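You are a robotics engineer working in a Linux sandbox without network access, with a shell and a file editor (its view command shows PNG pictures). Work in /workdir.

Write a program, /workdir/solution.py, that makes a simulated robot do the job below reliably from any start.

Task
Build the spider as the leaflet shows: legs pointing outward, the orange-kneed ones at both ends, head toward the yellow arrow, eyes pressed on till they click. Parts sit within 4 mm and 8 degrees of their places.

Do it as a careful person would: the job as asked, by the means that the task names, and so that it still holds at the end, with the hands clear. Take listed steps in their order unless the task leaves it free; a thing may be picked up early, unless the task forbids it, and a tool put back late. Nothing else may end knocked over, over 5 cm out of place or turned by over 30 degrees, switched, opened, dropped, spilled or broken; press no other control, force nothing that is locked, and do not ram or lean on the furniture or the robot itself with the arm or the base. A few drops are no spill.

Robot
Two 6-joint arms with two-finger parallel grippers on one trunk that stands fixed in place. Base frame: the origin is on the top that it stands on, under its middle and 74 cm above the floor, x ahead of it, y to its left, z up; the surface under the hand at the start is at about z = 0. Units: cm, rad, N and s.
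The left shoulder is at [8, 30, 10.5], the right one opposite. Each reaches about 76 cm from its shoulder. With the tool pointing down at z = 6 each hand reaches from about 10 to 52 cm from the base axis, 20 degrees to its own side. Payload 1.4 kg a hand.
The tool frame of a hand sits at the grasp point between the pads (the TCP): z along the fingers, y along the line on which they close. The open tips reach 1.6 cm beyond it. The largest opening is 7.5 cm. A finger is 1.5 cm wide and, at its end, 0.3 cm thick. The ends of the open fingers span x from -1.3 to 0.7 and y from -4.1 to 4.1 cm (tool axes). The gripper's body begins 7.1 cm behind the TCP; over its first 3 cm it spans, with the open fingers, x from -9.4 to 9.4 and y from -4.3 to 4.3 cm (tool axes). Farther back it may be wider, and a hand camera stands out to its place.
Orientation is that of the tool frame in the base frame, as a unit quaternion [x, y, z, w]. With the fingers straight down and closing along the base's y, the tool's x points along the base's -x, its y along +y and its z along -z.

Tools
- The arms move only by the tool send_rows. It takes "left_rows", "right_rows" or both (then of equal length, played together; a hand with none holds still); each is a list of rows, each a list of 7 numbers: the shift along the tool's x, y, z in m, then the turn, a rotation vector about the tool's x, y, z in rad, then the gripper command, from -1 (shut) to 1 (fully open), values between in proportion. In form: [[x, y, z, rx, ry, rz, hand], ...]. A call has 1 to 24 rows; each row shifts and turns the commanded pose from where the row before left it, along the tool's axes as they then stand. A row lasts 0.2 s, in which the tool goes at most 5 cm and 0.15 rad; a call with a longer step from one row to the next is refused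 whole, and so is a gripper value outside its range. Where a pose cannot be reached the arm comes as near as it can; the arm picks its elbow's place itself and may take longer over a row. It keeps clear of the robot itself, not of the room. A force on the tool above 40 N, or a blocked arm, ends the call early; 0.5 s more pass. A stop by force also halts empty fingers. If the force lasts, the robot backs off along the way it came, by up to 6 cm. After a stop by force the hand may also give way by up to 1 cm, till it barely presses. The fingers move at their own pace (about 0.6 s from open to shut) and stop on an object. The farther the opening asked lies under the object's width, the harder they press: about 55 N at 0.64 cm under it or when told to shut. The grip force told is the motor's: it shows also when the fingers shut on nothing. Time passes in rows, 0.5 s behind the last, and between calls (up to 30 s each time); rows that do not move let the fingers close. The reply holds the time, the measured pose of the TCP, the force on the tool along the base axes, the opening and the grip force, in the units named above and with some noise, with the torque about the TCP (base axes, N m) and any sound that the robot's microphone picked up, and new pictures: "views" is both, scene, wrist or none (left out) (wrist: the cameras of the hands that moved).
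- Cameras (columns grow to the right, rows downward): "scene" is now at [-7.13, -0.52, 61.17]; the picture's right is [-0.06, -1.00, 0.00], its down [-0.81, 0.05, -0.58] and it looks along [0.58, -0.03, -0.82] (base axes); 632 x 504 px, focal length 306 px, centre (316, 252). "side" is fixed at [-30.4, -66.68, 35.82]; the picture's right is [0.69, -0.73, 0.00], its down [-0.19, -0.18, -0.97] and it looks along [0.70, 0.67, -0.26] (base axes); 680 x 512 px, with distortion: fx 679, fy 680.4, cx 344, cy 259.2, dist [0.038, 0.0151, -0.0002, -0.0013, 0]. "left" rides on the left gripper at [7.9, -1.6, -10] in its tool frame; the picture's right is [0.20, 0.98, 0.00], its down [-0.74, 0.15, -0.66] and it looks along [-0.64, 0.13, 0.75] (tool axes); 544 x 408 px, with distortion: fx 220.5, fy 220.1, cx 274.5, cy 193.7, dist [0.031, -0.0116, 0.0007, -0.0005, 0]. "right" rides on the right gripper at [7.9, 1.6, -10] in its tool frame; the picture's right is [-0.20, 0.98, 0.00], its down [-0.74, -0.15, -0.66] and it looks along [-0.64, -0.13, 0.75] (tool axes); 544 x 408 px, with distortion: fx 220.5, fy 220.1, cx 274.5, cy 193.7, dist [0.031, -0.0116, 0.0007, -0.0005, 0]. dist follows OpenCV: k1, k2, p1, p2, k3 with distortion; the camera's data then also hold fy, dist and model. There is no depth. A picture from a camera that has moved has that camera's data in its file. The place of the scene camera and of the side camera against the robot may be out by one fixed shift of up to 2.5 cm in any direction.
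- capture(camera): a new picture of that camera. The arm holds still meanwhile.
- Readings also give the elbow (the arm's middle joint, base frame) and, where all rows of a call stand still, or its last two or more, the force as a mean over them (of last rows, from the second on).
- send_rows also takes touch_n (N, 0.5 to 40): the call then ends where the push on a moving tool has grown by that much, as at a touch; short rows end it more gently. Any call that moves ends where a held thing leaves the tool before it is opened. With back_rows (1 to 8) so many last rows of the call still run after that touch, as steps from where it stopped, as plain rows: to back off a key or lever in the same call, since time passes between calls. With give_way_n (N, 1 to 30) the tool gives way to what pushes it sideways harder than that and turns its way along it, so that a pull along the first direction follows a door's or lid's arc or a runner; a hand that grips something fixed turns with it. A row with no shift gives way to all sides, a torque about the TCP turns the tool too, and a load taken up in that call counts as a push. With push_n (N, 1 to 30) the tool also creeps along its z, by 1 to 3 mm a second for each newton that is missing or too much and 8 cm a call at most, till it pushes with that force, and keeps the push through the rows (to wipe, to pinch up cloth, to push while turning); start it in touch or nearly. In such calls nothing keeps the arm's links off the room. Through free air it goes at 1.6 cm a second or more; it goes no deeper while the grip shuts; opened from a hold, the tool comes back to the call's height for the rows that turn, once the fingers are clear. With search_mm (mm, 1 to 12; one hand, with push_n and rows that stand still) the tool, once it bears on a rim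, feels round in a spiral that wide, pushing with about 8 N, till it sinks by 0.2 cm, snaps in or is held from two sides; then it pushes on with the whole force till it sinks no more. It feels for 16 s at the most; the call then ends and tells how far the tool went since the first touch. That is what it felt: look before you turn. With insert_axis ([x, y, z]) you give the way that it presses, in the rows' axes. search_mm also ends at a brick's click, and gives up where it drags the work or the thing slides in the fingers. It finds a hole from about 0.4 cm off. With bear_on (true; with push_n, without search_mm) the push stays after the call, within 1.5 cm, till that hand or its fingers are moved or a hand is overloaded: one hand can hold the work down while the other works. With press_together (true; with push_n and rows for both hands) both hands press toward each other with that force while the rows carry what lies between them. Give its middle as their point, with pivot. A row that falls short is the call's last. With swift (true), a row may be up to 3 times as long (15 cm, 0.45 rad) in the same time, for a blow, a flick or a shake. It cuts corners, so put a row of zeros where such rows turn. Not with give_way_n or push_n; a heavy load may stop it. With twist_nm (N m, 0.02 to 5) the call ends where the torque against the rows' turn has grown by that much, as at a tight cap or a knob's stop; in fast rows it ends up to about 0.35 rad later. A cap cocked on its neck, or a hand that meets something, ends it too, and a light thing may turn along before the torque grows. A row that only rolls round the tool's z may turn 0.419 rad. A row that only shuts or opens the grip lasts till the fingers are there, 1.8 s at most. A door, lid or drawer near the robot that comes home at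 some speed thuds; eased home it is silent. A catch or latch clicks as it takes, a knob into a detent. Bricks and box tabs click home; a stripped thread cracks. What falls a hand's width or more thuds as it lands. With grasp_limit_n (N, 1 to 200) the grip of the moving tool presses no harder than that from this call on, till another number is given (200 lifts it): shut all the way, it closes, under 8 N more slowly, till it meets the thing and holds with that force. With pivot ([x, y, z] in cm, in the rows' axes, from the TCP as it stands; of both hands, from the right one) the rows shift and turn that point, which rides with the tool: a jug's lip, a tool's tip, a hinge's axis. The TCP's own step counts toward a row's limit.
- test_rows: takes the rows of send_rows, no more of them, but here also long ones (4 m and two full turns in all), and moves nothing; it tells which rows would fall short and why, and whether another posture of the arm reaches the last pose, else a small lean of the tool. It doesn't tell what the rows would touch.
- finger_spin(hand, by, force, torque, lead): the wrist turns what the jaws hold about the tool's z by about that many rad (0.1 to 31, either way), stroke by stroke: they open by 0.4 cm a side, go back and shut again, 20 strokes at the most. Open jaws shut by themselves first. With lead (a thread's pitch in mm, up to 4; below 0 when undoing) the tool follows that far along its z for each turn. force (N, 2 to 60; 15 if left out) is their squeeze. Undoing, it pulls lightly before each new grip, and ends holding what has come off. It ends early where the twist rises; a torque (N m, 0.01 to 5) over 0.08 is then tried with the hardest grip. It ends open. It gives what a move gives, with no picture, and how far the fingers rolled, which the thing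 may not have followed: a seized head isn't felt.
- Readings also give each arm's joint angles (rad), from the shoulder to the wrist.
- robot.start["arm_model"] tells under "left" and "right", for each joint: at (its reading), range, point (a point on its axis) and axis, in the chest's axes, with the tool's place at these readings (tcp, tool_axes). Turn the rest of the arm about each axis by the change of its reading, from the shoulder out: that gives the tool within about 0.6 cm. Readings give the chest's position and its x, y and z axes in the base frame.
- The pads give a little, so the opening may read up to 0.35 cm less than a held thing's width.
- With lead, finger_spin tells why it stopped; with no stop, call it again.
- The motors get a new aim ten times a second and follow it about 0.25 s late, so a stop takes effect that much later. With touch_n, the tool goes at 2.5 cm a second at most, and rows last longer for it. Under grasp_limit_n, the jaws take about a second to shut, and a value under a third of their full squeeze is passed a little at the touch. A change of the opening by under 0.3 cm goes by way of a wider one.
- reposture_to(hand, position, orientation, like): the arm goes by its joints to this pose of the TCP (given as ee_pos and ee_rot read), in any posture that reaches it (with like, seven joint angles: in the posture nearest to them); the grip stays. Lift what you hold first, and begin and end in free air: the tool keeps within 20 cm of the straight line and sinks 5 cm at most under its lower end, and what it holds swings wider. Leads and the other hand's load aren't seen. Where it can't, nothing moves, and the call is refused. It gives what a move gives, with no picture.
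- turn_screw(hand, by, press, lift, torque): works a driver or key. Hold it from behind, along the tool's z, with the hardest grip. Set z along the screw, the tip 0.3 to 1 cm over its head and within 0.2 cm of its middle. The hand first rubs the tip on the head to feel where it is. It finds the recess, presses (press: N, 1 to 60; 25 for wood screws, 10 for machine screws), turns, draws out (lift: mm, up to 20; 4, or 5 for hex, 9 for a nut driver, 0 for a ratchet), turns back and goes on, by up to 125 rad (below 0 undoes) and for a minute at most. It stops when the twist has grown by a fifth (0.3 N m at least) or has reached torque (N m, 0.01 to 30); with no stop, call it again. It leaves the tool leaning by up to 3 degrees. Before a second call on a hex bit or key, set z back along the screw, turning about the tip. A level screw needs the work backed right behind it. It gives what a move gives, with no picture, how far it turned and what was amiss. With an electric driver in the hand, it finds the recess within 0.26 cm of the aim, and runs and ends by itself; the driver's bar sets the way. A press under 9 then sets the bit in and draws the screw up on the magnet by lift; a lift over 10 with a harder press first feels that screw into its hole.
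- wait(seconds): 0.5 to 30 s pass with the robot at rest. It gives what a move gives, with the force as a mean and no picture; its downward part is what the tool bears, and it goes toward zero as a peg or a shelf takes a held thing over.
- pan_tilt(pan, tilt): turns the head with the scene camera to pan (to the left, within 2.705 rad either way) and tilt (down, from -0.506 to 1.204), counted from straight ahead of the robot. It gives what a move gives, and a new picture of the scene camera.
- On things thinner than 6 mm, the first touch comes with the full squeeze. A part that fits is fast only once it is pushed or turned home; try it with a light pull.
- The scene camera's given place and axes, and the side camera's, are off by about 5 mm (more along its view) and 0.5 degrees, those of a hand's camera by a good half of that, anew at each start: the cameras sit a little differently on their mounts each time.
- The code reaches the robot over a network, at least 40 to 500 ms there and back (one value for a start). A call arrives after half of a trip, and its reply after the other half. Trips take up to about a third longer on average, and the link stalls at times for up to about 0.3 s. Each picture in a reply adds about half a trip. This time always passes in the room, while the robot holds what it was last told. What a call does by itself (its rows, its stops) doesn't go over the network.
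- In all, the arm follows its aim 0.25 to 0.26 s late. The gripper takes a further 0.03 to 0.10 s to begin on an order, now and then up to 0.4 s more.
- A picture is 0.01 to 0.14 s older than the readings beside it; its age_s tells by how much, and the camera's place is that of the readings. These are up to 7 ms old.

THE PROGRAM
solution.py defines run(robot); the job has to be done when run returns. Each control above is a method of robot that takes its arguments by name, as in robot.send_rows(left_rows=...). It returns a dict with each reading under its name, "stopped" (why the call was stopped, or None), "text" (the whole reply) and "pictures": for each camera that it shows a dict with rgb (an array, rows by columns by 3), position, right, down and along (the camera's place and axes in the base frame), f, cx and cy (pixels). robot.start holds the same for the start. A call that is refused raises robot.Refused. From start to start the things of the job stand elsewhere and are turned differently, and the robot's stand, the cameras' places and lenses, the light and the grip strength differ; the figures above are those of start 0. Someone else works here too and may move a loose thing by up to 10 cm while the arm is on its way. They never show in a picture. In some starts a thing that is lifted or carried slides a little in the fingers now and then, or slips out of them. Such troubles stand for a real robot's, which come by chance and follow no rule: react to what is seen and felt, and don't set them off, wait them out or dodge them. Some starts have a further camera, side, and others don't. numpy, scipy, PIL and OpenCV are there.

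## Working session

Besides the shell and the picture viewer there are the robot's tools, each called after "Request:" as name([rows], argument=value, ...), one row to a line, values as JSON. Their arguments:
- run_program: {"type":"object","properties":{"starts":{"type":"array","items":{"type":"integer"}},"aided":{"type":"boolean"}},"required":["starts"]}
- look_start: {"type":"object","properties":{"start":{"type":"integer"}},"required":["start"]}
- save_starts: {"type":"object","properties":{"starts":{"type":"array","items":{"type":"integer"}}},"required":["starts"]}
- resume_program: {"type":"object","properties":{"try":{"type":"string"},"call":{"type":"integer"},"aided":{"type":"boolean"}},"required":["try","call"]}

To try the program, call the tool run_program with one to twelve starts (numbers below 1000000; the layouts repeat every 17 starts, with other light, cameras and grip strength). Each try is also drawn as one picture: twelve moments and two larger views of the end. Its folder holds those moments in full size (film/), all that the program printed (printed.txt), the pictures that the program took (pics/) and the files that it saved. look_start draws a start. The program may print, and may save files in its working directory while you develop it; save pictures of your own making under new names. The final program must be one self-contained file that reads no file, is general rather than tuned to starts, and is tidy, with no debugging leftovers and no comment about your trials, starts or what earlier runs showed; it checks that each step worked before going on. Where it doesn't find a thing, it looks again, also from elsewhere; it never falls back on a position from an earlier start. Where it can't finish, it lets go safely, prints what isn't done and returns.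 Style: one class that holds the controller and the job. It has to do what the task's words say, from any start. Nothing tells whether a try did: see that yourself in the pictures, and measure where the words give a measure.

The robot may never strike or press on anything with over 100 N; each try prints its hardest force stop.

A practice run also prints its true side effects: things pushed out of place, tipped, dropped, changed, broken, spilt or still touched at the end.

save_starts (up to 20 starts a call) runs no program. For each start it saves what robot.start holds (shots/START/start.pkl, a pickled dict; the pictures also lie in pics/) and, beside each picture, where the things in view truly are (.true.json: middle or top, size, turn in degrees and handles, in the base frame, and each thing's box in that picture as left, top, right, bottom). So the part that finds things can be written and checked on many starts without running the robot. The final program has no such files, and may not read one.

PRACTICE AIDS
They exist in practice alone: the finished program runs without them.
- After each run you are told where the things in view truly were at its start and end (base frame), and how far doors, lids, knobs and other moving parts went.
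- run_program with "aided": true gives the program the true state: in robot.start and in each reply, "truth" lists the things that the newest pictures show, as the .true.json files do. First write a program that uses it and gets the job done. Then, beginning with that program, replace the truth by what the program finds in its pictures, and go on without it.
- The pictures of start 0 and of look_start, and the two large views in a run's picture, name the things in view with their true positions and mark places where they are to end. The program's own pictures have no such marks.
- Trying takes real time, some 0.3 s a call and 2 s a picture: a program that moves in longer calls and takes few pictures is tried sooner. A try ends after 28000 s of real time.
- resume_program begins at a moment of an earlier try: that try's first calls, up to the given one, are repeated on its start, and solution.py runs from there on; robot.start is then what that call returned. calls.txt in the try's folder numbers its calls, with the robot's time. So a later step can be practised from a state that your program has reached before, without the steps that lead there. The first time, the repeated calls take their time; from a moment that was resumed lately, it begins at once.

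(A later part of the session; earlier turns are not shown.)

```bash
cd /workdir && cat src/e_motion.py
```

```text
    # -------------------------------------------------------------------------- kinematics

    def make_arm(self, name):
        """An arm's measures. Its joints are counted as yaw, shoulder, elbow, wrist pitch, wrist yaw and roll."""
        start, used = self.robot.start, [0, 1, 3, 4, 5, 6]
        model, chest = start["arm_model"][name], np.array(start["chest position"])
        point, axis = np.array(model["point"])[used] + chest, np.array(model["axis"])[used]
        tool = frame(Rotation.from_matrix(np.array(model["tool_axes"]).T).as_matrix(), model["tcp"] + chest)
        wrist = point[4] + axis[4] * ((point[5] - point[4]) @ axis[4])
        arm = Record(name=name, side=np.sign(point[0, 1]), base=np.r_[point[0, :2], point[1, 2]],
                     crank=norm(point[1, :2] - point[0, :2]), lengths=norm(np.diff([*point[1:4], wrist], axis=0), axis=1),
                     overhang=(tool[:3, 3] - wrist) @ tool[:3, :3], bias=np.zeros(6), slack=np.zeros(6),
                     seat=np.eye(4), sightings=[], claimed=[], mishaps=[], part=None, grip=None, width=WIDE, synced=False)
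        level = unit(np.cross([0, 0, 1], point[1] - point[0]))
        senses = [[0, 0, 1], level, level, level, np.cross(level, wrist - point[3]), tool[:3, 2]]
        travel = np.array(model["range"])[used] - np.array(model["at"])[used, None]
        limits = self.joints(arm, tool)[:, None] + np.sign((axis * senses).sum(1))[:, None] * travel
        arm.low, arm.high = limits.min(1) + 0.06, limits.max(1) - 0.06
        arm.low[2] = max(arm.low[2], 0.3)
        arm.aim = arm.read = self.read_joints(arm)
        arm.mount = arm.given_mount = inverse(self.forward(arm, arm.aim)) @ self.camera_pose(start["pictures"][name])
        lens = arm.mount[:3, 3] + (1, 0, -1)
        arm.spheres = np.r_[HAND_SPHERES, beads((0, 0, -12), lens, 1.6, 1.6, 5)[:-1], [[*lens, 2.4]]]
        return arm

    @staticmethod
    def spine(arm, q):
        """The arm's foot, shoulder, elbow and two wrist joints."""
        slopes, zero = np.cumsum(q[..., 1:4], -1), np.zeros(q.shape[:-1] + (1,))
        out = np.cumsum(np.concatenate([zero, zero + arm.crank, arm.lengths * np.sin(slopes)], -1), -1)
        up = np.cumsum(np.concatenate([zero - 8, zero + 8, arm.lengths * np.cos(slopes)], -1), -1)
        points = arm.base + np.stack([out * np.cos(q[..., :1]), out * np.sin(q[..., :1]), up], -1)
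        return points @ arm.seat[:3, :3].T + arm.seat[:3, 3]

    def forward(self, arm, q):
        angles = np.degrees(q)
        pose = (arm.seat @ turn("z", angles[..., 0]) @ turn("y", angles[..., 1:4].sum(-1))
                @ turn("x", angles[..., 4]) @ turn("z", angles[..., 5]))
        pose[..., :3, 3] = self.spine(arm, q)[..., -1, :] + pose[..., :3, :3] @ arm.overhang
        return pose

    @staticmethod
    def joints(arm, pose):
        """The joint angles for poses of the tool; NaN where they are too far away."""
        pose = inverse(arm.seat) @ pose
        wrist = pose[..., :3, 3] - pose[..., :3, :3] @ arm.overhang - arm.base
        yaw = np.arctan2(wrist[..., 1], wrist[..., 0])
        hand = turn("z", -np.degrees(yaw)) @ pose
        pitch = (np.arctan2(hand[..., 0, 2], hand[..., 2, 2]) + 0.5) % (2 * np.pi) - 0.5
        upper, fore, last = arm.lengths
        out = norm(wrist[..., :2], axis=-1) - arm.crank - last * np.sin(pitch)
        up = wrist[..., 2] - last * np.cos(pitch)
        bend = (out ** 2 + up ** 2 - upper ** 2 - fore ** 2) / (2 * upper * fore)
        elbow = np.arccos(np.where(np.abs(bend) <= 1, bend, np.nan))
        shoulder = np.arctan2(out, up) - np.arctan2(fore * np.sin(elbow), upper + fore * bend)
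        return np.stack([yaw, shoulder, elbow, pitch - shoulder - elbow, -np.arcsin(np.clip(hand[..., 1, 2], -1, 1)),
                         np.arctan2(hand[..., 1, 0], hand[..., 1, 1])], -1)

    @staticmethod
    def leeway(arm, q):
        """How far the joints are from their limits; below zero where a posture can't be taken."""
        return np.nan_to_num(np.minimum(q - arm.bias - arm.low, arm.high + arm.bias - q).min(-1), nan=-1)

    def read_joints(self, arm):
        rot = Rotation.from_quat(self.readings[arm.name + "_ee_rot"]).as_matrix()
        return self.joints(arm, arm.seat @ frame(rot, self.readings[arm.name + "_ee_pos"]))

    def posture(self, arm):
        return arm.read + arm.bias + arm.slack

    def tool(self, arm):
        return self.forward(arm, self.posture(arm))

    def opening(self, arm):
        return self.readings[arm.name + "_opening"]

    def other(self, arm):
        return self.arms[arm is self.arms[0]]

    # --------------------------------------------------------------------------- free room

    @staticmethod
    def finger_spheres(width):
        finger = FINGER_SPHERES + (0, width / 2, 0, 0)
        return np.r_[finger, finger * (1, -1, 1, 1)]

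    def link_spheres(self, arm, q):
        """Spheres round the links, from the foot to the wrist."""
        places = np.array([0, 0.5, 1, 1.2, 1.4, 1.6, 1.8, 2, 2.2, 2.4, 2.6, 2.8, 3, 3.5, 4])
        radii = np.array([4.6, 4.6, 5, 4, 4, 4, 4.5, 6.5, 6, 5, 4.5, 4.5, 4.8, 5, 4.8])
        centres = np.maximum(1 - np.abs(places[:, None] - np.arange(5)), 0) @ self.spine(arm, q)
        return np.concatenate([centres, np.broadcast_to(radii[:, None], centres.shape[:-1] + (1,))], -1)

    @staticmethod
    def load_spheres(arm):
        return moved(arm.grip, arm.part.shape.spheres) if arm.part else np.zeros((0, 4))

    def arm_spheres(self, arm, q):
        hand = np.r_[self.finger_spheres(self.opening(arm)), arm.spheres, self.load_spheres(arm)]
        return np.r_[self.link_spheres(arm, q), moved(self.forward(arm, q), hand)]

    def part_spheres(self, without=None):
        lying = [moved(part.pose, part.shape.spheres) for part in self.parts
                 if part is not without and all(arm.part is not part for arm in self.arms)]
        return np.vstack(lying + [np.zeros((0, 4))])

    def robot_boxes(self, plate=2.1):
        """The camera's mast and the arms' foot plates, as poses and half sizes."""
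        return [(shift(x=-3), (6.5, 3.5, 80)), (np.eye(4), (5, 5, 2))] + [
            (arm.seat @ shift(*arm.base[:2]), (3.8, 10.3, plate)) for arm in self.arms]

    def boxes(self):
        """All that stands fixed, as poses and half sizes."""
        board = [(15, 11.5, BOARD_TOP), (10.5, 16, BOARD_TOP), (13.2, 14.2, BOARD_TOP), (3.1, 2.8, 5.2), (2.3, 4.3, 5.2)]
        return ([(self.board, half) for half in board] + self.robot_boxes()
                + [(self.board @ socket @ shift(z=-1.1), (1.1, 1.1, 1.1)) for socket in (ABDOMEN_SOCKET, HEAD_SOCKET)]
                + [(stand @ pose, half) for side, stand in self.stands.items() for pose, half in STAND_BOXES[side]])

    @staticmethod
    def gap(spheres, others):
        """For each set of spheres, the least gap to some other spheres, up to FAR."""
        flat = spheres.reshape(-1, 4)
        gaps = np.full(len(flat), FAR)
        for start in range(0, len(others), 32):
            group = others[start:start + 32]
            low, high = (group[:, :3] - group[:, 3:]).min(0), (group[:, :3] + group[:, 3:]).max(0)
            near = np.maximum(low - flat[:, :3], flat[:, :3] - high).max(1) - flat[:, 3] < FAR
            apart = (cdist(flat[near, :3], group[:, :3]) - group[:, 3]).min(1) - flat[near, 3]
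            gaps[near] = np.minimum(gaps[near], apart)
        return gaps.reshape(spheres.shape[:-1]).min(-1, initial=FAR)

    def fixed_gap(self, spheres):
        """For each set of spheres, the least gap to the table and to all that stands on it but the parts."""
        flat = spheres.reshape(-1, 4)
        x, y, z, radius = flat.T
        aside = np.abs(y - self.site()[1])
        leaflet = max(self.site()[0] + 16.5, 52) + 0.25 * np.minimum(z, 30) + np.clip(aside - 28, 0, 3) - x
        gaps = np.minimum(z, leaflet)
        gaps = np.minimum(gaps, np.max([62 - aside, z - 35, 44 - x], axis=0))
        cells = np.clip(np.rint(flat[:, :3] - MAP_CORNER).astype(int), 0, MAP_SIZE - 1)
        gaps = np.minimum(gaps, np.hypot(np.maximum(self.clutter[tuple(cells.T)], 0), np.maximum(z - MAP_SIZE[2], 0)))
        low = np.flatnonzero((z - radius < 5.2 + FAR) | (x - radius < 4 + FAR))
        for pose, half in self.boxes():
            beyond = np.abs((flat[low, :3] - pose[:3, 3]) @ pose[:3, :3]) - half
            gaps[low] = np.minimum(gaps[low], norm(np.maximum(beyond, 0), axis=1) + np.minimum(beyond.max(1), 0))
        return (gaps - radius).reshape(spheres.shape[:-1]).min(-1, initial=FAR)

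    @staticmethod
    def finger_gap(tools, width, spheres, tips):
        """For each pose of the tool, the least gap between its fingers and some spheres, counted so many times at the tips."""
        x, y, z, radius = np.moveaxis(moved(inverse(tools), spheres), -1, 0)
        low, high, thick = (np.interp(-z, -FINGER[:, 0], column) for column in FINGER.T[1:])
        past_rim = np.max([x - high, np.clip(0.8 + 0.07 * z, 0.45, 0.7) * (low - x), z - FINGER[0, 0], FINGER[-1, 0] - z], axis=0)
        past_face = np.maximum(width / 2 - np.abs(y), 0.93 * (np.abs(y) - width / 2 - thick))
        gaps = np.hypot(np.maximum(past_rim, 0), np.maximum(past_face, 0)) - radius
        return (gaps * np.where(z > 0.3, tips, 1)).min(-1, initial=FAR)

    def room(self, arm, q, obstacles, width=None):
        """For each posture, the least gap round the arm, its hand and its load. For a grasp with the fingers at
        some width there is no load, and the fingertips may come three times as close."""
        width, load, tips = (self.opening(arm), self.load_spheres(arm), 1) if width is None else (width, np.zeros((0, 4)), 3)
        tools, links = self.forward(arm, q), self.link_spheres(arm, q)
        fingers = self.finger_spheres(width)
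        ends, roots = (moved(tools, fingers[(fingers[:, 2] > 0.3) == end]) for end in (True, False))
        shell, load = moved(tools, arm.spheres), moved(tools, load)
        hand = np.concatenate([load, shell, roots, ends], 1)
        own = norm(hand[:, :, None, :3] - links[:, None, :6, :3], axis=-1) - hand[:, :, 3:] - links[:, None, :6, 3]
        off_foot = self.gap(hand[:, load.shape[1]:], moved(shift(*arm.base[:2]), FOOT_SPHERES))
        body = np.concatenate([load, links[:, 4:]], 1)
        off_axis = (links[:, -1, :2] - arm.base[:2])[:, None] @ np.stack([np.cos(q[:, :1]), np.sin(q[:, :1])], 1) - 7
        return np.min([own.min((1, 2)) + 0.25, off_axis.ravel(), off_foot, tips * self.fixed_gap(ends),
                       self.gap(np.concatenate([body, shell], 1), obstacles), self.finger_gap(tools, width, obstacles, tips),
                       self.fixed_gap(np.concatenate([body, shell + (0, 0, 0, 0.7), roots], 1))], axis=0)

    def obstacles(self, arm, without=None):
        other = self.other(arm)
        taken = [self.arm_spheres(other, q) + (0, 0, 0, 3) for q in (self.posture(other), *other.claimed)]
        return np.vstack([self.part_spheres(without), *taken])

    def sweep(self, arm, a, b):
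        """Roughly how far the hand's outermost points go between two postures."""
        return norm((b - a) * (40, 40, 35, 25, 20, 15), axis=-1)

    def find_path(self, arm, goal, berth, widening):
        """Postures that lead to a goal, or None: two random trees, grown till they meet. The gap to everything
        has to widen from both ends on, up to some berth."""
        start, obstacles = self.posture(arm), self.obstacles(arm)
        ends = np.array([start, goal])
        end_room = self.room(arm, ends, obstacles)

        def advance(a, b):
            steps = np.linspace(a, b, int(self.sweep(arm, a, b) / 1.5) + 2)
            away = self.sweep(arm, steps[:, None], ends)
            needed = np.minimum((end_room - 0.15 + widening * away).min(1), berth)
            for first in range(0, len(steps), 16):
                blocked = self.room(arm, steps[first:first + 16], obstacles) < needed[first:first + 16]
                if blocked.any():
                    return steps[max(first + blocked.argmax() - 2, 0)], False
            return b, True

        if advance(start, goal)[1]:
            return [goal]
        trees = [[[start]], [[goal]]]
        for attempt in range(200):
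            around = (self.rest(arm), ends[attempt % 2], ends.mean(0))[attempt // 2 % 3]
            target = np.clip(around + self.random.normal(size=6) * self.random.uniform(0.1, 0.7), arm.low + 0.1, arm.high - 0.1)
            for tree in (trees[attempt % 2], trees[1 - attempt % 2]):
                branch = min(tree, key=lambda way: self.sweep(arm, way[-1], target))
                target, arrived = advance(branch[-1], target)
                tree.append(branch + [target])
            if arrived:
                ahead, path = trees[0][-1][1:] + trees[1][-1][-2::-1], [start]
                while ahead:
                    skip = next((k for k in range(len(ahead) - 1, 0, -1) if advance(path[-1], ahead[k])[1]), 0)
                    path.append(ahead[skip])
                    ahead = ahead[skip + 1:]
                return path[1:]
        return None

    # ------------------------------------------------------------------------------ moving

    def send(self, arm, aims, **options):
        """Plays one row for each posture that the motors are to aim at. Raises where the robot stops short."""
        for first in range(0, len(aims), 24):
            chunk = np.array([arm.aim, *aims[first:first + 24]])
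            poses = self.forward(arm, chunk)
            steps = untwist(inverse(poses[:-1]) @ poses[1:]) * np.repeat([0.01, 1], 3)
            rows = np.c_[steps, np.full(len(steps), 2 * arm.width / WIDE - 1)].tolist()
            self.readings = self.robot.send_rows(**{arm.name + "_rows": rows}, **options)
            arm.aim, arm.read = chunk[-1], self.read_joints(arm)
            text = self.readings["text"]
            self.clicks += "click" in text or "snap" in text
            if self.readings["stopped"] or "out of reach" in text or "would meet" in text:
                arm.aim, arm.synced = arm.read, False
                arm.mishaps.append(self.posture(arm))
                raise RuntimeError(f"the {arm.name} arm stopped: {self.readings['stopped'] or 'out of reach'}")

    def follow(self, arm, path, pace=3.5, rest=1, wary=False):
        """Goes through postures at so many cm a row; more slowly at the ends and, if wary, where there is little room."""
        corners = np.array([arm.aim, *(np.array(path) - arm.bias - arm.slack)])
        fine = np.vstack([np.linspace(a, b, 30, endpoint=False) for a, b in zip(corners, corners[1:])] + [corners[-1]])
        poses = self.forward(arm, fine)
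        steps = untwist(inverse(poses[:-1]) @ poses[1:])
        cost = np.max([norm(steps[:, :3], axis=1) / pace, norm(steps[:, 3:], axis=1) / min(0.135, pace / 12),
                       np.abs(np.diff(fine, axis=0)).max(1) / 0.2], axis=0)
        if wary:
            cost *= np.interp(self.room(arm, fine[1:] + arm.bias, self.obstacles(arm)), [1.5, FAR], [3, 1])
        clock = np.r_[0, np.cumsum(cost + 1e-9)]
        speeds = np.r_[0.4, np.ones(int(clock[-1])), 0.55, 0.2]
        ticks = np.r_[np.cumsum(speeds) / speeds.sum(), np.ones(rest)] * clock[-1]
        self.send(arm, np.stack([np.interp(ticks, clock, joint) for joint in fine.T], -1))

    def travel(self, arm, goal):
        if self.leeway(arm, goal) < -0.06:
            raise RuntimeError(f"the {arm.name} arm can't reach there")
        arm.slack = np.zeros(6)
        paths = (self.find_path(arm, goal, *margins) for margins in ((2.9, 0.22), (2.2, 0.12), (1.5, 0.06)))
        path = next(filter(None, paths), None)
        if path is None:
            raise RuntimeError(f"there is no free way for the {arm.name} arm")
        self.follow(arm, path, pace=3 if arm.part else 4, wary=True)
        if not arm.synced and self.room(arm, goal[None], self.obstacles(arm))[0] > 1:
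            self.sync(arm)

    def sync(self, arm):
        """Sets the motors' aim outright, since rows only ever shift it."""
        pose = inverse(arm.seat) @ self.forward(arm, arm.aim)
        self.readings = self.robot.reposture_to(
            hand=arm.name, position=pose[:3, 3].tolist(), like=list(self.readings[arm.name + "_joint angles"]),
            orientation=Rotation.from_matrix(pose[:3, :3]).as_quat().tolist())
        arm.read, arm.synced = self.read_joints(arm), True

    def aimed(self, arm):
        return self.forward(arm, arm.aim + arm.bias + arm.slack)

    def line(self, arm, pose, count):
        """So many postures that take the tool straight to a pose."""
        start = self.aimed(arm)
        path = self.joints(arm, start @ twist(np.linspace(0, 1, count + 1)[1:, None] * untwist(inverse(start) @ pose)))
        if self.leeway(arm, path).min() < -0.06:
            raise RuntimeError(f"the {arm.name} arm can't go straight there")
        return path

    def slide(self, arm, pose, pace=1.0, rest=1):
        self.follow(arm, self.line(arm, pose, 6), pace, rest)

    def ease(self, arm, pose, calm=12, rocking=1.0):
        """Goes slowly straight to a pose. The joints rock on the way, and ever less for so many rows at its
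        end, so that friction doesn't keep them off their aim."""
        way = untwist(inverse(self.aimed(arm)) @ pose)
        path = self.line(arm, pose, int(norm(way[:3]) / 0.5 + norm(way[3:]) / 0.05) + 2)
        swings = rocking * np.r_[np.ones(len(path)), np.linspace(1, 0, calm)]
        swings[::2] *= -1
        self.send(arm, np.r_[path, np.tile(path[-1], (calm, 1))] - arm.bias - arm.slack + np.outer(swings, ROCKING))

    def nudge(self, arm, error=np.zeros(3)):
        """Shifts the aim by most of what the tool is off, and lets the joints settle."""
        self.ease(arm, frame(pos=0.7 * error) @ self.aimed(arm))

    def rub(self, arm, radii):
        """Aims the tool in level circles, so that a part which bears on the mouth of its socket slips in."""
        around = 1.19 * np.arange(len(radii)) + self.random.uniform(0, 2 * np.pi)
        poses = shift(radii * np.cos(around), radii * np.sin(around)) @ self.aimed(arm)
        self.send(arm, self.joints(arm, poses) - arm.bias - arm.slack)

    def set_fingers(self, arm, width, **options):
        arm.width = float(np.clip(width, 0, WIDE))
        self.send(arm, [arm.aim] * 2, **options)

    @staticmethod
    def rest(arm):
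        """A folded posture with the hand high above the table."""
        return np.radians([0, -25, 88, 80, 0, 0])

    def park(self, arm):
        if self.sweep(arm, self.posture(arm), self.rest(arm)) > 4:
            self.travel(arm, self.rest(arm))

    def raise_arms(self):
        """Takes both hands straight up from where they start, then folds the arms."""
        for arm in self.arms:
            self.slide(arm, shift(z=3) @ self.tool(arm) @ turn("y", -8), pace=2, rest=0)
            self.slide(arm, shift(x=-3, z=9) @ self.tool(arm) @ turn("y", -25), pace=3, rest=0)
            arm.width = AJAR
            self.follow(arm, [self.rest(arm)])
            self.sync(arm)

    def face(self, arm, target, distance, earlier=(), steep=(30, 70), part=None, merit=lambda q: 0):
        """Aims a hand's camera at a point from about that far and that steeply, past all that is in the way,
        and from another side than some earlier pictures."""
        toward = unit(self.random.normal(size=(12000, 3)) + (0, 0, -0.9))
        stretch, spin, down, aside = self.random.uniform((0, 0, 15, -30), (1, 360, 27, 30), (len(toward), 4)).T
        lenses = target - distance * (0.9 + 1.3 * stretch[:, None] ** 2) * toward
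        cameras = frame(pointing(toward), lenses) @ turn("z", spin) @ turn("x", -down) @ turn("y", aside)
        q = self.joints(arm, cameras @ inverse(arm.mount))
        usable = self.leeway(arm, q) > 0.1
        q, cameras, lenses, toward, stretch = (column[usable] for column in (q, cameras, lenses, toward, stretch))
        slope = np.degrees(np.arcsin(-toward[:, 2]))
        cost = self.sweep(arm, q, self.posture(arm)) / 100 + 3 * stretch ** 2 + np.abs(slope - np.clip(slope, *steep)) / 5
        for view in earlier:
            cost += 3 * np.exp(-(angle(toward, target - view.pose[:3, 3]) / 45) ** 2)
        links = self.link_spheres(arm, q)[:, :8]
        along = np.clip(((target - links[..., :3]) * toward[:, None]).sum(-1), 0, distance)[..., None]
        cost += 5 * (norm(target - along * toward[:, None] - links[..., :3], axis=-1) < links[..., 3] + 1).any(1)
        if part:
            things = self.surroundings(part) + self.arm_things(self.other(arm), arm.name)
            spheres = moved(part.pose, part.shape.spheres)
            for points in (spheres[:12, :3], target + 0.7 * directions(5)):
                cost += 6 * np.mean([trace(point, unit(lenses - point), things)[0] >= 0 for point in points], axis=0)
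            x, y, z, radius = np.moveaxis(moved(inverse(cameras), spheres), -1, 0)
            cost += 6 * ((np.abs(x) + radius > 1.15 * z) | (radius - y > 0.85 * z)).mean(1)
        self.take_posture(arm, q[np.argsort(cost - merit(q))])

    def look_over(self, arm, cells, earlier):
        """The picture that adds most to what some earlier ones show of some points above the table."""
        q = self.random.uniform(arm.low + 0.13, arm.high - 0.13, (20000, 6))
        cameras = self.forward(arm, q) @ arm.mount
        upper_half = (cameras @ turn("x", 22))[:, 2, 2]
        usable = (upper_half < -0.72) & (cameras[:, 2, 3] > 22) & (np.abs(q[:, 0]) < 1.5) & (q[:, 1:4].sum(1) > 1.5)
        q, cameras = q[usable], cameras[usable]
        sights = cells - cameras[:, None, :3, 3]
        x, y, z = np.moveaxis(sights @ cameras[:, :3, :3], -1, 0)
        gain = ((np.abs(x) < 1.1 * z) & (-0.8 * z < y) & (y < -0.15 * z)) / (1 + (norm(sights, axis=-1) / 38) ** 4)
        gain *= np.clip(-unit(sights)[..., 2] - 0.35, 0, 0.4)
        for view in earlier:
            shown = self.at(view.clear, self.project(view, cells)) != UNSEEN
            sharp = shown / (1 + (norm(cells - view.pose[:3, 3], axis=1) / 42) ** 4)
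            gain *= 1 - sharp * (0.45 + 0.5 * np.exp(-(angle(sights, cells - view.pose[:3, 3]) / 30) ** 2))
        self.take_posture(arm, q[np.argsort(-gain.sum(1) / (200 + self.sweep(arm, q, self.posture(arm))))])
        return self.look(arm)

    def take_posture(self, arm, postures):
        """Goes to the first of some postures that has room."""
        obstacles = self.obstacles(arm)
        for batch in np.array_split(postures, len(postures) // 40 + 1):
            free = batch[self.room(arm, batch, obstacles) > 1.8]
            if len(free):
                return self.travel(arm, free[0])
        raise RuntimeError(f"the {arm.name} hand finds no place to look from")
```

```bash
cd /workdir && cat src/f_parts.py src/g_plan.py
```

```text
    # ------------------------------------------------------------------------ seeing parts

    def surroundings(self, part):
        things = [(other.pose, other.shape.solids) for other in self.parts if other is not part]
        things += [(stand, STAND_SOLIDS[side]) for side, stand in self.stands.items()]
        return things + [(self.board, BOARD_SOLIDS), (np.eye(4), self.fixtures)]

    def outline(self, view, shape, pose):
        """Points on the outline of each solid of a shape, their outward normals in the picture and their solids."""
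        points, normals, owners = [], [], []
        for number, piece in enumerate(shape.solids):
            pixels = self.project(view, moved(pose, piece.corners))
            ring = cv2.convexHull(pixels.astype(np.float32), returnPoints=False)[:, 0]
            ring = np.r_[ring, ring[0]]
            sides = np.diff(pixels[ring], axis=0)
            length = np.r_[0, np.cumsum(norm(sides, axis=1) + 1e-6)]
            count = int(np.clip(length[-1] / 3, 6, 70))
            places = (np.arange(count) + 0.5) * length[-1] / count
            points.append(np.stack([np.interp(places, length, column) for column in piece.corners[ring].T], -1))
            normals.append(unit(sides[np.searchsorted(length, places) - 1])[:, ::-1] * (1, -1))
            owners.append(np.full(count, number))
        return np.vstack(points), np.vstack(normals), np.concatenate(owners)

    def showing_edges(self, view, part, pose):
        """The points of the outline where an edge must show, the colour on one side and the normal away from it."""
        points, normals, owners = self.outline(view, part.shape, pose)
        pixels = self.project(view, moved(pose, points))
        probes = np.r_[pixels - normals, pixels + 1.2 * normals, pixels + 3.5 * normals]
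        things = [(pose, part.shape.solids)] + self.surroundings(part) + view.robot
        thing, piece, (inner, outer, farther) = trace(view.pose[:3, 3], self.rays(view, probes), things).reshape(3, 3, -1)
        usable = (thing[0] == 0) & (piece[0] == owners) & (self.at(view.labels, probes).reshape(3, -1) != UNSEEN).all(0)
        usable &= (outer != inner) & (farther != inner) & (outer != UNSEEN) & (farther != UNSEEN)
        usable &= (inner != PALE) | (outer == farther)
        normals[inner == PALE] *= -1
        colours = np.select([(inner == PALE) & (outer != DARK), (inner == DARK) & (outer == RED)], [outer, PALE], inner)
        return points[usable], normals[usable], colours[usable]

    def match_edges(self, view, pixels, normals, colours, reach):
        """How far along its normal each point is from the edge of its colour, and whether there is such an edge."""
        offsets = np.arange(-reach - 3, reach + 3.1, 0.5)
        across = pixels[:, None] + offsets[:, None] * normals[:, None]
        labels, wanted = self.at(view.labels, across), colours[:, None]
        same = 1.0 * ((labels == wanted) | (labels == ORANGE) & (wanted == RED))
        ends = ndimage.correlate1d(same, np.r_[np.ones(4), np.zeros(3), -np.ones(4)] / 4, mode="nearest")
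        profile = np.stack([self.between(view.rgb[..., k], across) for k in range(3)], -1)
        profile = np.concatenate([profile, 1.5 * np.diff(profile)], -1)
        steepness = norm(ndimage.gaussian_filter1d(profile, 1.4, axis=1, order=1), axis=-1)
        sharp = steepness > view.grain
        brightens = sharp & (ndimage.gaussian_filter1d(np.log(profile[..., :3].max(-1) + 10), 1.4, axis=1, order=1) > 0.03)
        shaded = ndimage.minimum_filter1d(labels == DARK, 5) & brightens & (np.abs(offsets) < 3)
        ends = np.select([wanted == WOOD, wanted == PALE], [sharp & (np.abs(offsets) < 3), brightens], np.maximum(ends, 0.8 * shaded))
        gaps, value = self.peak(steepness, np.maximum(ends - 0.3, 0) * np.sqrt(steepness), offsets)
        return gaps, value > 0.5

    def fit(self, part, pose, views, doubt=(2, 2, 2, 0.4, 0.4, 0.4), reaches=(7, 4, 2)):
        """Lays a part's outline on the edges in some pictures. Gives the pose and, for each picture, the
        numbers of the outline's points that met their edge and of those that should have."""
        expected, slides = pose, np.zeros((len(views), 2))
        for reach in reaches:
            edges = [(view, *self.showing_edges(view, part, pose)) for view in views]
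            for _ in range(2):
                matches, tally = [], []
                for (view, points, normals, colours), slide in zip(edges, slides):
                    pixels = self.project(view, moved(pose, points)) + slide
                    gaps, found = self.match_edges(view, pixels, normals, colours, reach)
                    scale = view.focal[0] / norm(view.pose[:3, 3] - pose[:3, 3])
                    play = (0.03 if view.on_web else 0.1) * scale
                    matches.append((view, points[found], normals[found], (gaps + normals @ slide)[found], play))
                    tally.append(((found & (np.abs(gaps) < 0.7 + 0.04 * scale)).sum(), len(found)))
                pose, slides = self.adjust(pose, matches, expected, doubt, 0.5 + reach / 5, part.shape.centre)
        return pose, np.array(tally)

    @staticmethod
    def agreement(tally):
        return tally[:, 0].sum() / (tally[:, 1].sum() + 12)

    def telling(self, views, part):
        """The pictures that show a part, the best first."""
        points = moved(part.pose, part.shape.spheres[:, :3])
        worth = [np.mean(self.at(view.clear, self.project(view, points)) != UNSEEN) / norm(view.pose[:3, 3] - points[0])
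                 for view in views]
        return [views[i] for i in np.argsort(worth)[::-1] if worth[i] > 0][:6]

    def identify(self, part, views):
        """Finds out how a part lies whose middle is roughly known. Tells how well that agrees with the pictures."""
        shape = part.shape
        poses = [part.pose]
        if shape in LEGS:
            knee = frame(pos=shape.solids[2].centre) @ turn("y", -8)
            poses.append(part.pose @ knee @ turn("z", 180) @ inverse(knee))
        else:
            rots = (turn("z", np.arange(0, 360, 36))[:, None] @ shape.lies).reshape(-1, 4, 4)[:, :3, :3]
            poses += list(frame(rots, moved(part.pose, shape.centre)) @ frame(pos=-shape.centre))
        for used, reaches, keep in ((3, (7,), 20), (6, (5, 3), 4), (6, (3, 2), 1)):
            fits = sorted((self.fit(part, pose, views[:used], reaches=reaches) for pose in poses),
                          key=lambda fit: fit[1].sum(0) @ (-3, 1))
            poses = [pose for pose, _ in fits[:keep]]
        pose, tally = fits[0]
        if np.radians(angle(pose[:3, 2], UP)) * shape.radius < 0.33:
            pose = frame(pointing(UP, pose[:3, 1]), moved(pose, shape.centre)[0]) @ frame(pos=-shape.centre)
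        elif shape is EYE:
            pose = frame(pointing(pose[:3, 2], np.cross(UP, pose[:3, 2])), pose[:3, 3])
        part.pose = pose
        return self.agreement(tally) * ((tally[:, 0] > 6).sum() > 1)

    def colour_fields(self, views, low, high):
        """For black, red and bare ground: a grid of half centimetres with the share of the pictures that
        show this colour there, where no known thing accounts for it."""
        xs, ys, zs = (np.arange(a, b, 0.5) for a, b in zip(low, high))
        counts = np.zeros((4, len(xs), len(ys), len(zs)), np.uint8)
        things = [(part.pose, part.shape.solids) for part in self.parts]
        for view in views:
            known = self.covered(view, things + [(self.board, BOARD_SOLIDS[1:]), (np.eye(4), self.fixtures)], step=2)
            eyes = self.covered(view, [thing for thing in things if thing[1] is EYE.solids])
            labels = np.where(np.where(view.clear == RED, eyes, known), np.uint8(UNSEEN), view.clear)
            for k in np.flatnonzero(zs > 0):
                seen = self.at(labels, self.project(view, lattice(xs, ys, zs[k]))).reshape(len(xs), -1)
                counts[..., k] += np.array([(seen == DARK) | (seen == ORANGE), seen == RED,
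                                            (seen == WOOD) | (seen == PURPLE), seen != UNSEEN])
        counts[:, [0, -1]] = counts[:, :, [0, -1]] = 0
        return dict(zip((DARK, RED, WOOD), counts[:3] / (counts[3] + np.float32(0.8))))

    def guesses(self, shape, fields, low, lying):
        """Yields parts where their shape best fills the fields of colour, as they lie by themselves or anyhow."""
        field = fields[shape.colour].copy()

        def cells(poses, points):
            index = np.rint(2 * (moved(poses, points) - low)).astype(int)
            return tuple(np.moveaxis(np.clip(index, 0, np.array(field.shape) - 1), -1, 0))

        def score(poses, count=None):
            return (field[cells(poses, shape.core[:count])].mean(1)
                    + 0.6 * fields[WOOD][cells(poses, shape.halo[:count])].mean(1))

        seeds = low + 0.5 * np.argwhere((field > 0.55) & (ndimage.uniform_filter(fields[WOOD], 13) > 0.15))
        stock = []
        for _ in range(12 if len(seeds) else 0):
            poses = turn("z", self.random.uniform(0, 360, 10000)) @ self.random.choice(shape.lies, 10000)
            if not lying:
                poses = twist(self.random.normal(size=(10000, 6)) * (0, 0, 4, 0.7, 0.7, 0)) @ poses
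            anchors = (poses @ frame(pos=self.random.choice(shape.core, 10000)))[:, :3, 3]
            steps = self.random.choice(seeds, 10000) - anchors
            poses = (frame(pos=steps) @ poses)[np.abs(steps[:, 2] - 0.8) < (1.2 if lying else 9)]
            stock.append(poses[np.argsort(-score(poses, 16))[:200]])
        while stock:
            best = np.concatenate([poses[np.argsort(-score(poses))[:6]] for poses in stock])
            poses, values = self.climb(score, best, np.repeat([0.6, 1.2 / shape.radius], 3), shape.centre, 20)
            if values[0] < 0.65:
                return
            part = Record(shape=shape, pose=poses[0], studied=False)
            yield part
            field[cells(poses[0], shape.bulk)] = 0
            if self.parts and self.parts[-1] is part:
                field[cells(part.pose, shape.bulk)] = fields[shape.colour][cells(part.pose, shape.bulk)] = 0

    def neighbours(self, shape):
        """Yields legs that would stand in a row with those found so far."""
        for leg in self.parts:
            for pose in leg.pose @ shift(y=[-4.2, 4.2]):
                if shape in LEGS and self.in_stand(leg) and self.gap(moved(pose, shape.spheres), self.part_spheres()) > 1:
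                    yield Record(shape=shape, pose=pose, studied=False)

    def in_stand(self, part):
        return part.shape in LEGS and part.pose[2, 2] > 0.95 and beyond_board((inverse(self.board) @ part.pose)[:3, 3]) > 0

    def discover(self, views, low, high, lying, closely):
        """Looks in some pictures for the missing parts between two corners, and closely at doubtful ones if asked."""
        for shape in filter(self.missing, (EYE, ABDOMEN, LONG_LEG, SHORT_LEG, HEAD)):
            guesses = self.guesses(shape, self.colour_fields(views, low, high), low, lying)
            count = self.missing(shape) + (6 if shape in LEGS and not closely else 2)
            for part in chain(islice(guesses, count), self.neighbours(shape)):
                telling = self.telling(views, part)
                agreement = self.identify(part, telling) if telling else 0
                if self.gap(moved(part.pose, shape.spheres), self.part_spheres()) > -0.7 and (
                        agreement > (0.5 if shape is EYE else 0.62) or closely and agreement > 0.2 and self.study(part)):
                    part.studied |= shape in LEGS and part.pose[2, 2] > 0.95
                    self.parts.append(part)
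                if not self.missing(shape):
                    break

    def study(self, part):
        """Looks closely at a part from several sides. Tells whether it is there."""
        pose, middle = part.pose, moved(part.pose, part.shape.centre)[0]
        arm = min(self.arms, key=lambda arm: norm(arm.base - middle))
        self.park(self.other(arm))
        views = []
        for count, enough in ((3, 0.72), (5, 0.5)):
            while len(views) < count:
                self.face(arm, middle, 10.5 + 1.3 * part.shape.radius, views, (35, 55), part)
                views.append(self.look(arm))
            self.dump("study", views, part)  #DEV
            self.identify(part, views)  # This finds the middle from which the next search starts.
            part.studied = self.identify(part, views) > enough
            if part.studied:
                break
            part.pose = pose
        return part.studied

    def missing(self, shape):
        return sum(step.shape is shape for step in self.steps) - sum(part.shape is shape for part in self.parts)

    def find_stands(self):
        """A stand is wherever legs stand in a row beside the board."""
        for side in (1, -1):
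            legs = np.array([part.pose for part in self.parts
                             if self.in_stand(part) and side * (part.pose[1, 3] - self.site()[1]) > 0])
            if len(legs) > 3 or len(legs) and side not in self.stands:
                ends = legs[np.argsort(legs[:, 1, 3])[[0, -1]], :2, 3]
                across = np.r_[ends[1] - ends[0], 0] + legs[:, :3, 1].mean(0)
                self.stands[side] = frame(pointing(UP, across), [*ends.mean(0), 0])

    def map_clutter(self, views):
        """Marks as free the room through which the bare table was seen, that round the things of the job, and all above."""
        points = lattice(*map(np.arange, MAP_SIZE)) + MAP_CORNER
        bare, seen = np.zeros((2, len(points)))
        for view in views:
            pixels = self.project(view, points)
            shown = self.at(view.clear, pixels) != UNSEEN
            bare += shown & (self.at(cv2.blur((view.clear == WOOD).astype(np.float32), (5, 5)), pixels) > 0.6)
            seen += shown
        free = (bare > np.minimum(0.4 * seen, 1)) | (beyond_board(moved(inverse(self.board), points)) < 3)
        for stand in self.stands.values():
            free |= (np.abs(moved(inverse(stand), points)[:, :2]) < (19, 11.5)).all(1)
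        for pose, half in self.robot_boxes():
            free |= (np.abs(points - pose[:3, 3]) < np.add(half, (5, 5, 20))).all(1)
        self.free |= free.reshape(MAP_SIZE)
        for *centre, radius in self.part_spheres():
            low, high = (np.maximum(np.rint(centre - MAP_CORNER + reach), 0).astype(int) for reach in (-radius - 2, radius + 3))
            self.free[tuple(map(slice, low, high))] = True
        self.free = np.logical_or.accumulate(self.free, axis=2)
        self.clutter = ndimage.distance_transform_edt(self.free | (ndimage.uniform_filter(1.0 * self.free, 3) > 0.87)) - 0.5

    def survey(self, near=None):
        """Looks over the work area, or round a point, for missing parts and for things that are in the way."""
        middle, half = ((29, self.site()[1]), (27, 50)) if near is None else (near[:2], (13, 13))
        low, high = np.r_[np.subtract(middle, half), -0.25], np.r_[np.add(middle, half), 14]
        cells = lattice(*(np.arange(a + 3, b, 5) for a, b in zip(low[:2], high)), [3])
        views = []
        for arm in self.arms:
            for _ in range(round((15 if near is None else 6) * np.clip(0.5 + cells[:, 1] * arm.side / 40, 0, 1).mean())):
                self.park(self.other(arm))
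                views.append(self.look_over(arm, cells, views))
        self.dump("survey", views, low, high)  #DEV
        for lying, closely in ((True, False), (False, False), (True, True), (False, True)):
            self.discover(views, low, high, lying, closely)
            self.find_stands()
            self.map_clutter(views)
            if len(self.parts) == len(self.steps):
                return

    # ---------------------------------------------------------------------------- planning

    def holds(self, part, pose, among=True, grips=None):
        """For each arm and grasp, how awkward it is to take or leave a part in a pose; infinite if impossible."""
        grips = grips or part.shape
        tools = pose @ grips.grasps
        stages = np.stack([tools, tools @ shift(z=-BACK / 2), tools @ shift(z=-BACK), shift(z=part.shape.lift) @ tools])
        costs = np.full((2, len(tools)), np.inf)
        for arm, cost, wanted in zip(self.arms, costs, np.broadcast_to(among, costs.shape)):
            rows = np.flatnonzero(wanted & (tools[:, 2, 2] < 0.05))
            q = self.joints(arm, stages[:, rows])
            leeway = np.minimum(self.leeway(arm, q), 1.1 - np.nan_to_num(np.abs(q - q[0]).max(-1))).min(0)
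            room, obstacles = np.where(leeway > 0, FAR, -1), self.obstacles(arm, part)
            for width in np.unique(grips.widths):
                for stage in q:
                    left = (room > -0.1) & (grips.widths[rows] == width)
                    if left.any():
                        room[left] = np.minimum(room[left], self.room(arm, stage[left], obstacles, width + LET_GO))
            fits, rows = room > -0.1, rows[room > -0.1]
            cost[rows] = (grips.costs[rows] + 15 * np.exp(-room[fits] / 0.35) + 12 * np.exp(-leeway[fits] / 0.12)
                          + 3 * (1 + tools[rows, 2, 2])
                          + sum(20 * np.exp(-(self.sweep(arm, q[1, fits], bad) / 15) ** 2) for bad in arm.mishaps))
        return costs

    def stops(self, part, count, rests):
        """Poses in which a part can be put down on the way to its goal: on bare, level places and in the stands.
        They stay the same from move to move till something goes wrong, so that a way once begun is kept."""
        shape, random = part.shape, np.random.default_rng(self.setbacks)
        places = (28, self.site()[1]) + random.normal(size=(4000, 2)) * (8, 20)
        poses = shift(*places.T) @ turn("z", random.uniform(0, 360, 4000)) @ random.choice(rests, 4000)
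        spread = moved(poses, shape.spheres[:, :3])[:, :, None] + oval(1, 1, 0, count=6) * (shape.spheres[:, 3].max() + 1.5)
        ground = np.zeros(spread.shape[:-1])
        for pose, half in self.boxes():
            over = (np.abs((spread - pose[:3, 3]) @ pose[:3, :2]) < half[:2]).all(-1)
            ground = np.maximum(ground, over * (pose[2, 3] + half[2]))
        low, high = ground.min((1, 2)), ground.max((1, 2))
        poses = (shift(z=high) @ poses)[(low == high) & (high <= BOARD_TOP)]
        spheres = moved(poses, shape.spheres)
        poses = poses[(self.gap(spheres, self.part_spheres(part)) > 2) & (self.fixed_gap(spheres + (0, 0, 2, 0)) > 1.5)]
        sockets = [stand @ socket @ half_turn for stand in self.stands.values() for socket in STAND_SOCKETS
                   for half_turn in turn("z", [0, 180]) if shape in LEGS]
        return ([Record(pose=pose, socket=False, last=False) for pose in poses[:count]]
                + [Record(pose=pose, socket=True, last=False) for pose in sockets
                   if self.gap(moved(pose, shape.spheres), self.part_spheres(part)) > 1])

    def route(self, part, goal, takes, detours):
        """The first move of the easiest way to the goal, by way of at most some stops where the part is taken anew."""
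        stops = [Record(pose=goal @ spin, socket=True, last=True) for spin in part.shape.spins]
        ends = len(stops)
        stops += self.stops(part, detours, part.shape.rests) if detours else []
        holds = np.array([self.holds(part, stop.pose, np.isfinite(takes) | (detours > 0)) for stop in stops])
        rest = np.where(np.arange(len(stops)) < ends, 0, np.inf)
        for _ in range(5):
            onward = holds + rest[:, None, None]
            rest[ends:] = REGRASP + (holds + onward.min(0)).min((1, 2))[ends:]
        total = takes + onward
        stop, arm, grasp = np.unravel_index(total.argmin(), total.shape)
        return Record(cost=total.min(), part=part, arm=self.arms[arm], grasp=part.shape.grasps[grasp],
                      width=part.shape.widths[grasp], stop=stops[stop])

    def plan(self, parts, goal):
        """The easiest move that brings one of some parts nearer to a goal, or None."""
        takes = [self.holds(part, part.pose) for part in parts]
        for detours, good in ((0, 2 * REGRASP), (60, 3.5 * REGRASP), (250, np.inf)):
            move = min((self.route(part, goal, take, detours) for part, take in zip(parts, takes)), key=lambda move: move.cost)
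            if move.cost < good:
                return move
        return None

    def plan_shove(self, part):
        """An arm and the first and last pose of its shut fingers, to push a part to where it is easier to take."""
        middle, spheres = moved(part.pose, part.shape.centre)[0], moved(part.pose, part.shape.spheres)
        ways, lengths = turn("z", self.random.uniform(0, 360, 8000))[:, :3, 0], self.random.uniform(3.5, 10, 8000)
        touched = self.random.choice(spheres, 8000, p=unit(spheres[:, 3] ** 2) ** 2) if part.shape in LEGS else np.r_[middle, 0]
        behind = np.minimum(((touched[..., None, :3] - spheres[:, :3]) * ways[:, None]).sum(-1) + spheres[:, 3], 5).max(1)
        tools = twist(self.random.normal(size=(8000, 6)) * np.repeat([0.25, 3], 3)) @ shift(0.2, 0, -1.1)
        tools = frame(pos=touched[..., :3] + ways * (np.linspace(-2, lengths, 7) - behind)[..., None]) @ tools
        pushed = moved(frame(pos=ways * np.linspace(0, lengths, 7)[..., None]), spheres + (0, 0, 0.6, 0))
        gaps = np.minimum(self.fixed_gap(pushed), self.gap(pushed, self.part_spheres(part)))
        usable = (gaps.min(0) > np.minimum(gaps[0], 0) - 0.3) & (tools[0, :, 2, 2] < -0.1)
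        options = []
        for arm in self.arms:
            q = self.joints(arm, tools)
            rows = np.flatnonzero(usable & (self.leeway(arm, q).min(0) > 0) & (np.abs(q - q[0]).max((0, 2)) < 2.5))[:600]
            if len(rows):
                room = np.min([self.room(arm, stage[rows], self.obstacles(arm, part), 0) for stage in q]
                              + [self.room(arm, q[0, rows], self.obstacles(arm), 0)], axis=0)
                merit = lengths[rows] - 15 * np.exp(-room / 0.35)
                for i in [i for i in np.argsort(-merit) if room[i] > 0.1][:25]:
                    after = self.holds(part, frame(pos=ways[rows[i]] * lengths[rows[i]]) @ part.pose).min()
                    options.append((min(after, 40) - merit[i], arm, *tools[[0, -1], rows[i]]))
        if not options:
            raise self.lost(part, "lies where no hand can get at it")
        return min(options, key=lambda option: option[0])[1:]

    def refuge(self, arm):
        """A stop that suits the way in which a part sits in the fingers."""
        part = arm.part
        grips = Record(grasps=inverse(arm.grip)[None], widths=np.array([self.opening(arm)]), costs=np.zeros(1))
        as_held = frame(part.pose[:3, :3])
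        for rests in (part.shape.rests, [shift(z=-moved(as_held, part.shape.corners)[:, 2].min()) @ as_held]):
            stops = self.stops(part, 150, rests)
            costs = [self.holds(part, stop.pose, [[arm is one] for one in self.arms], grips).min() for stop in stops]
            if np.isfinite(costs).any():
                return stops[np.argmin(costs)]
        raise RuntimeError(f"there is no place to put the {part.shape.name} down")
```

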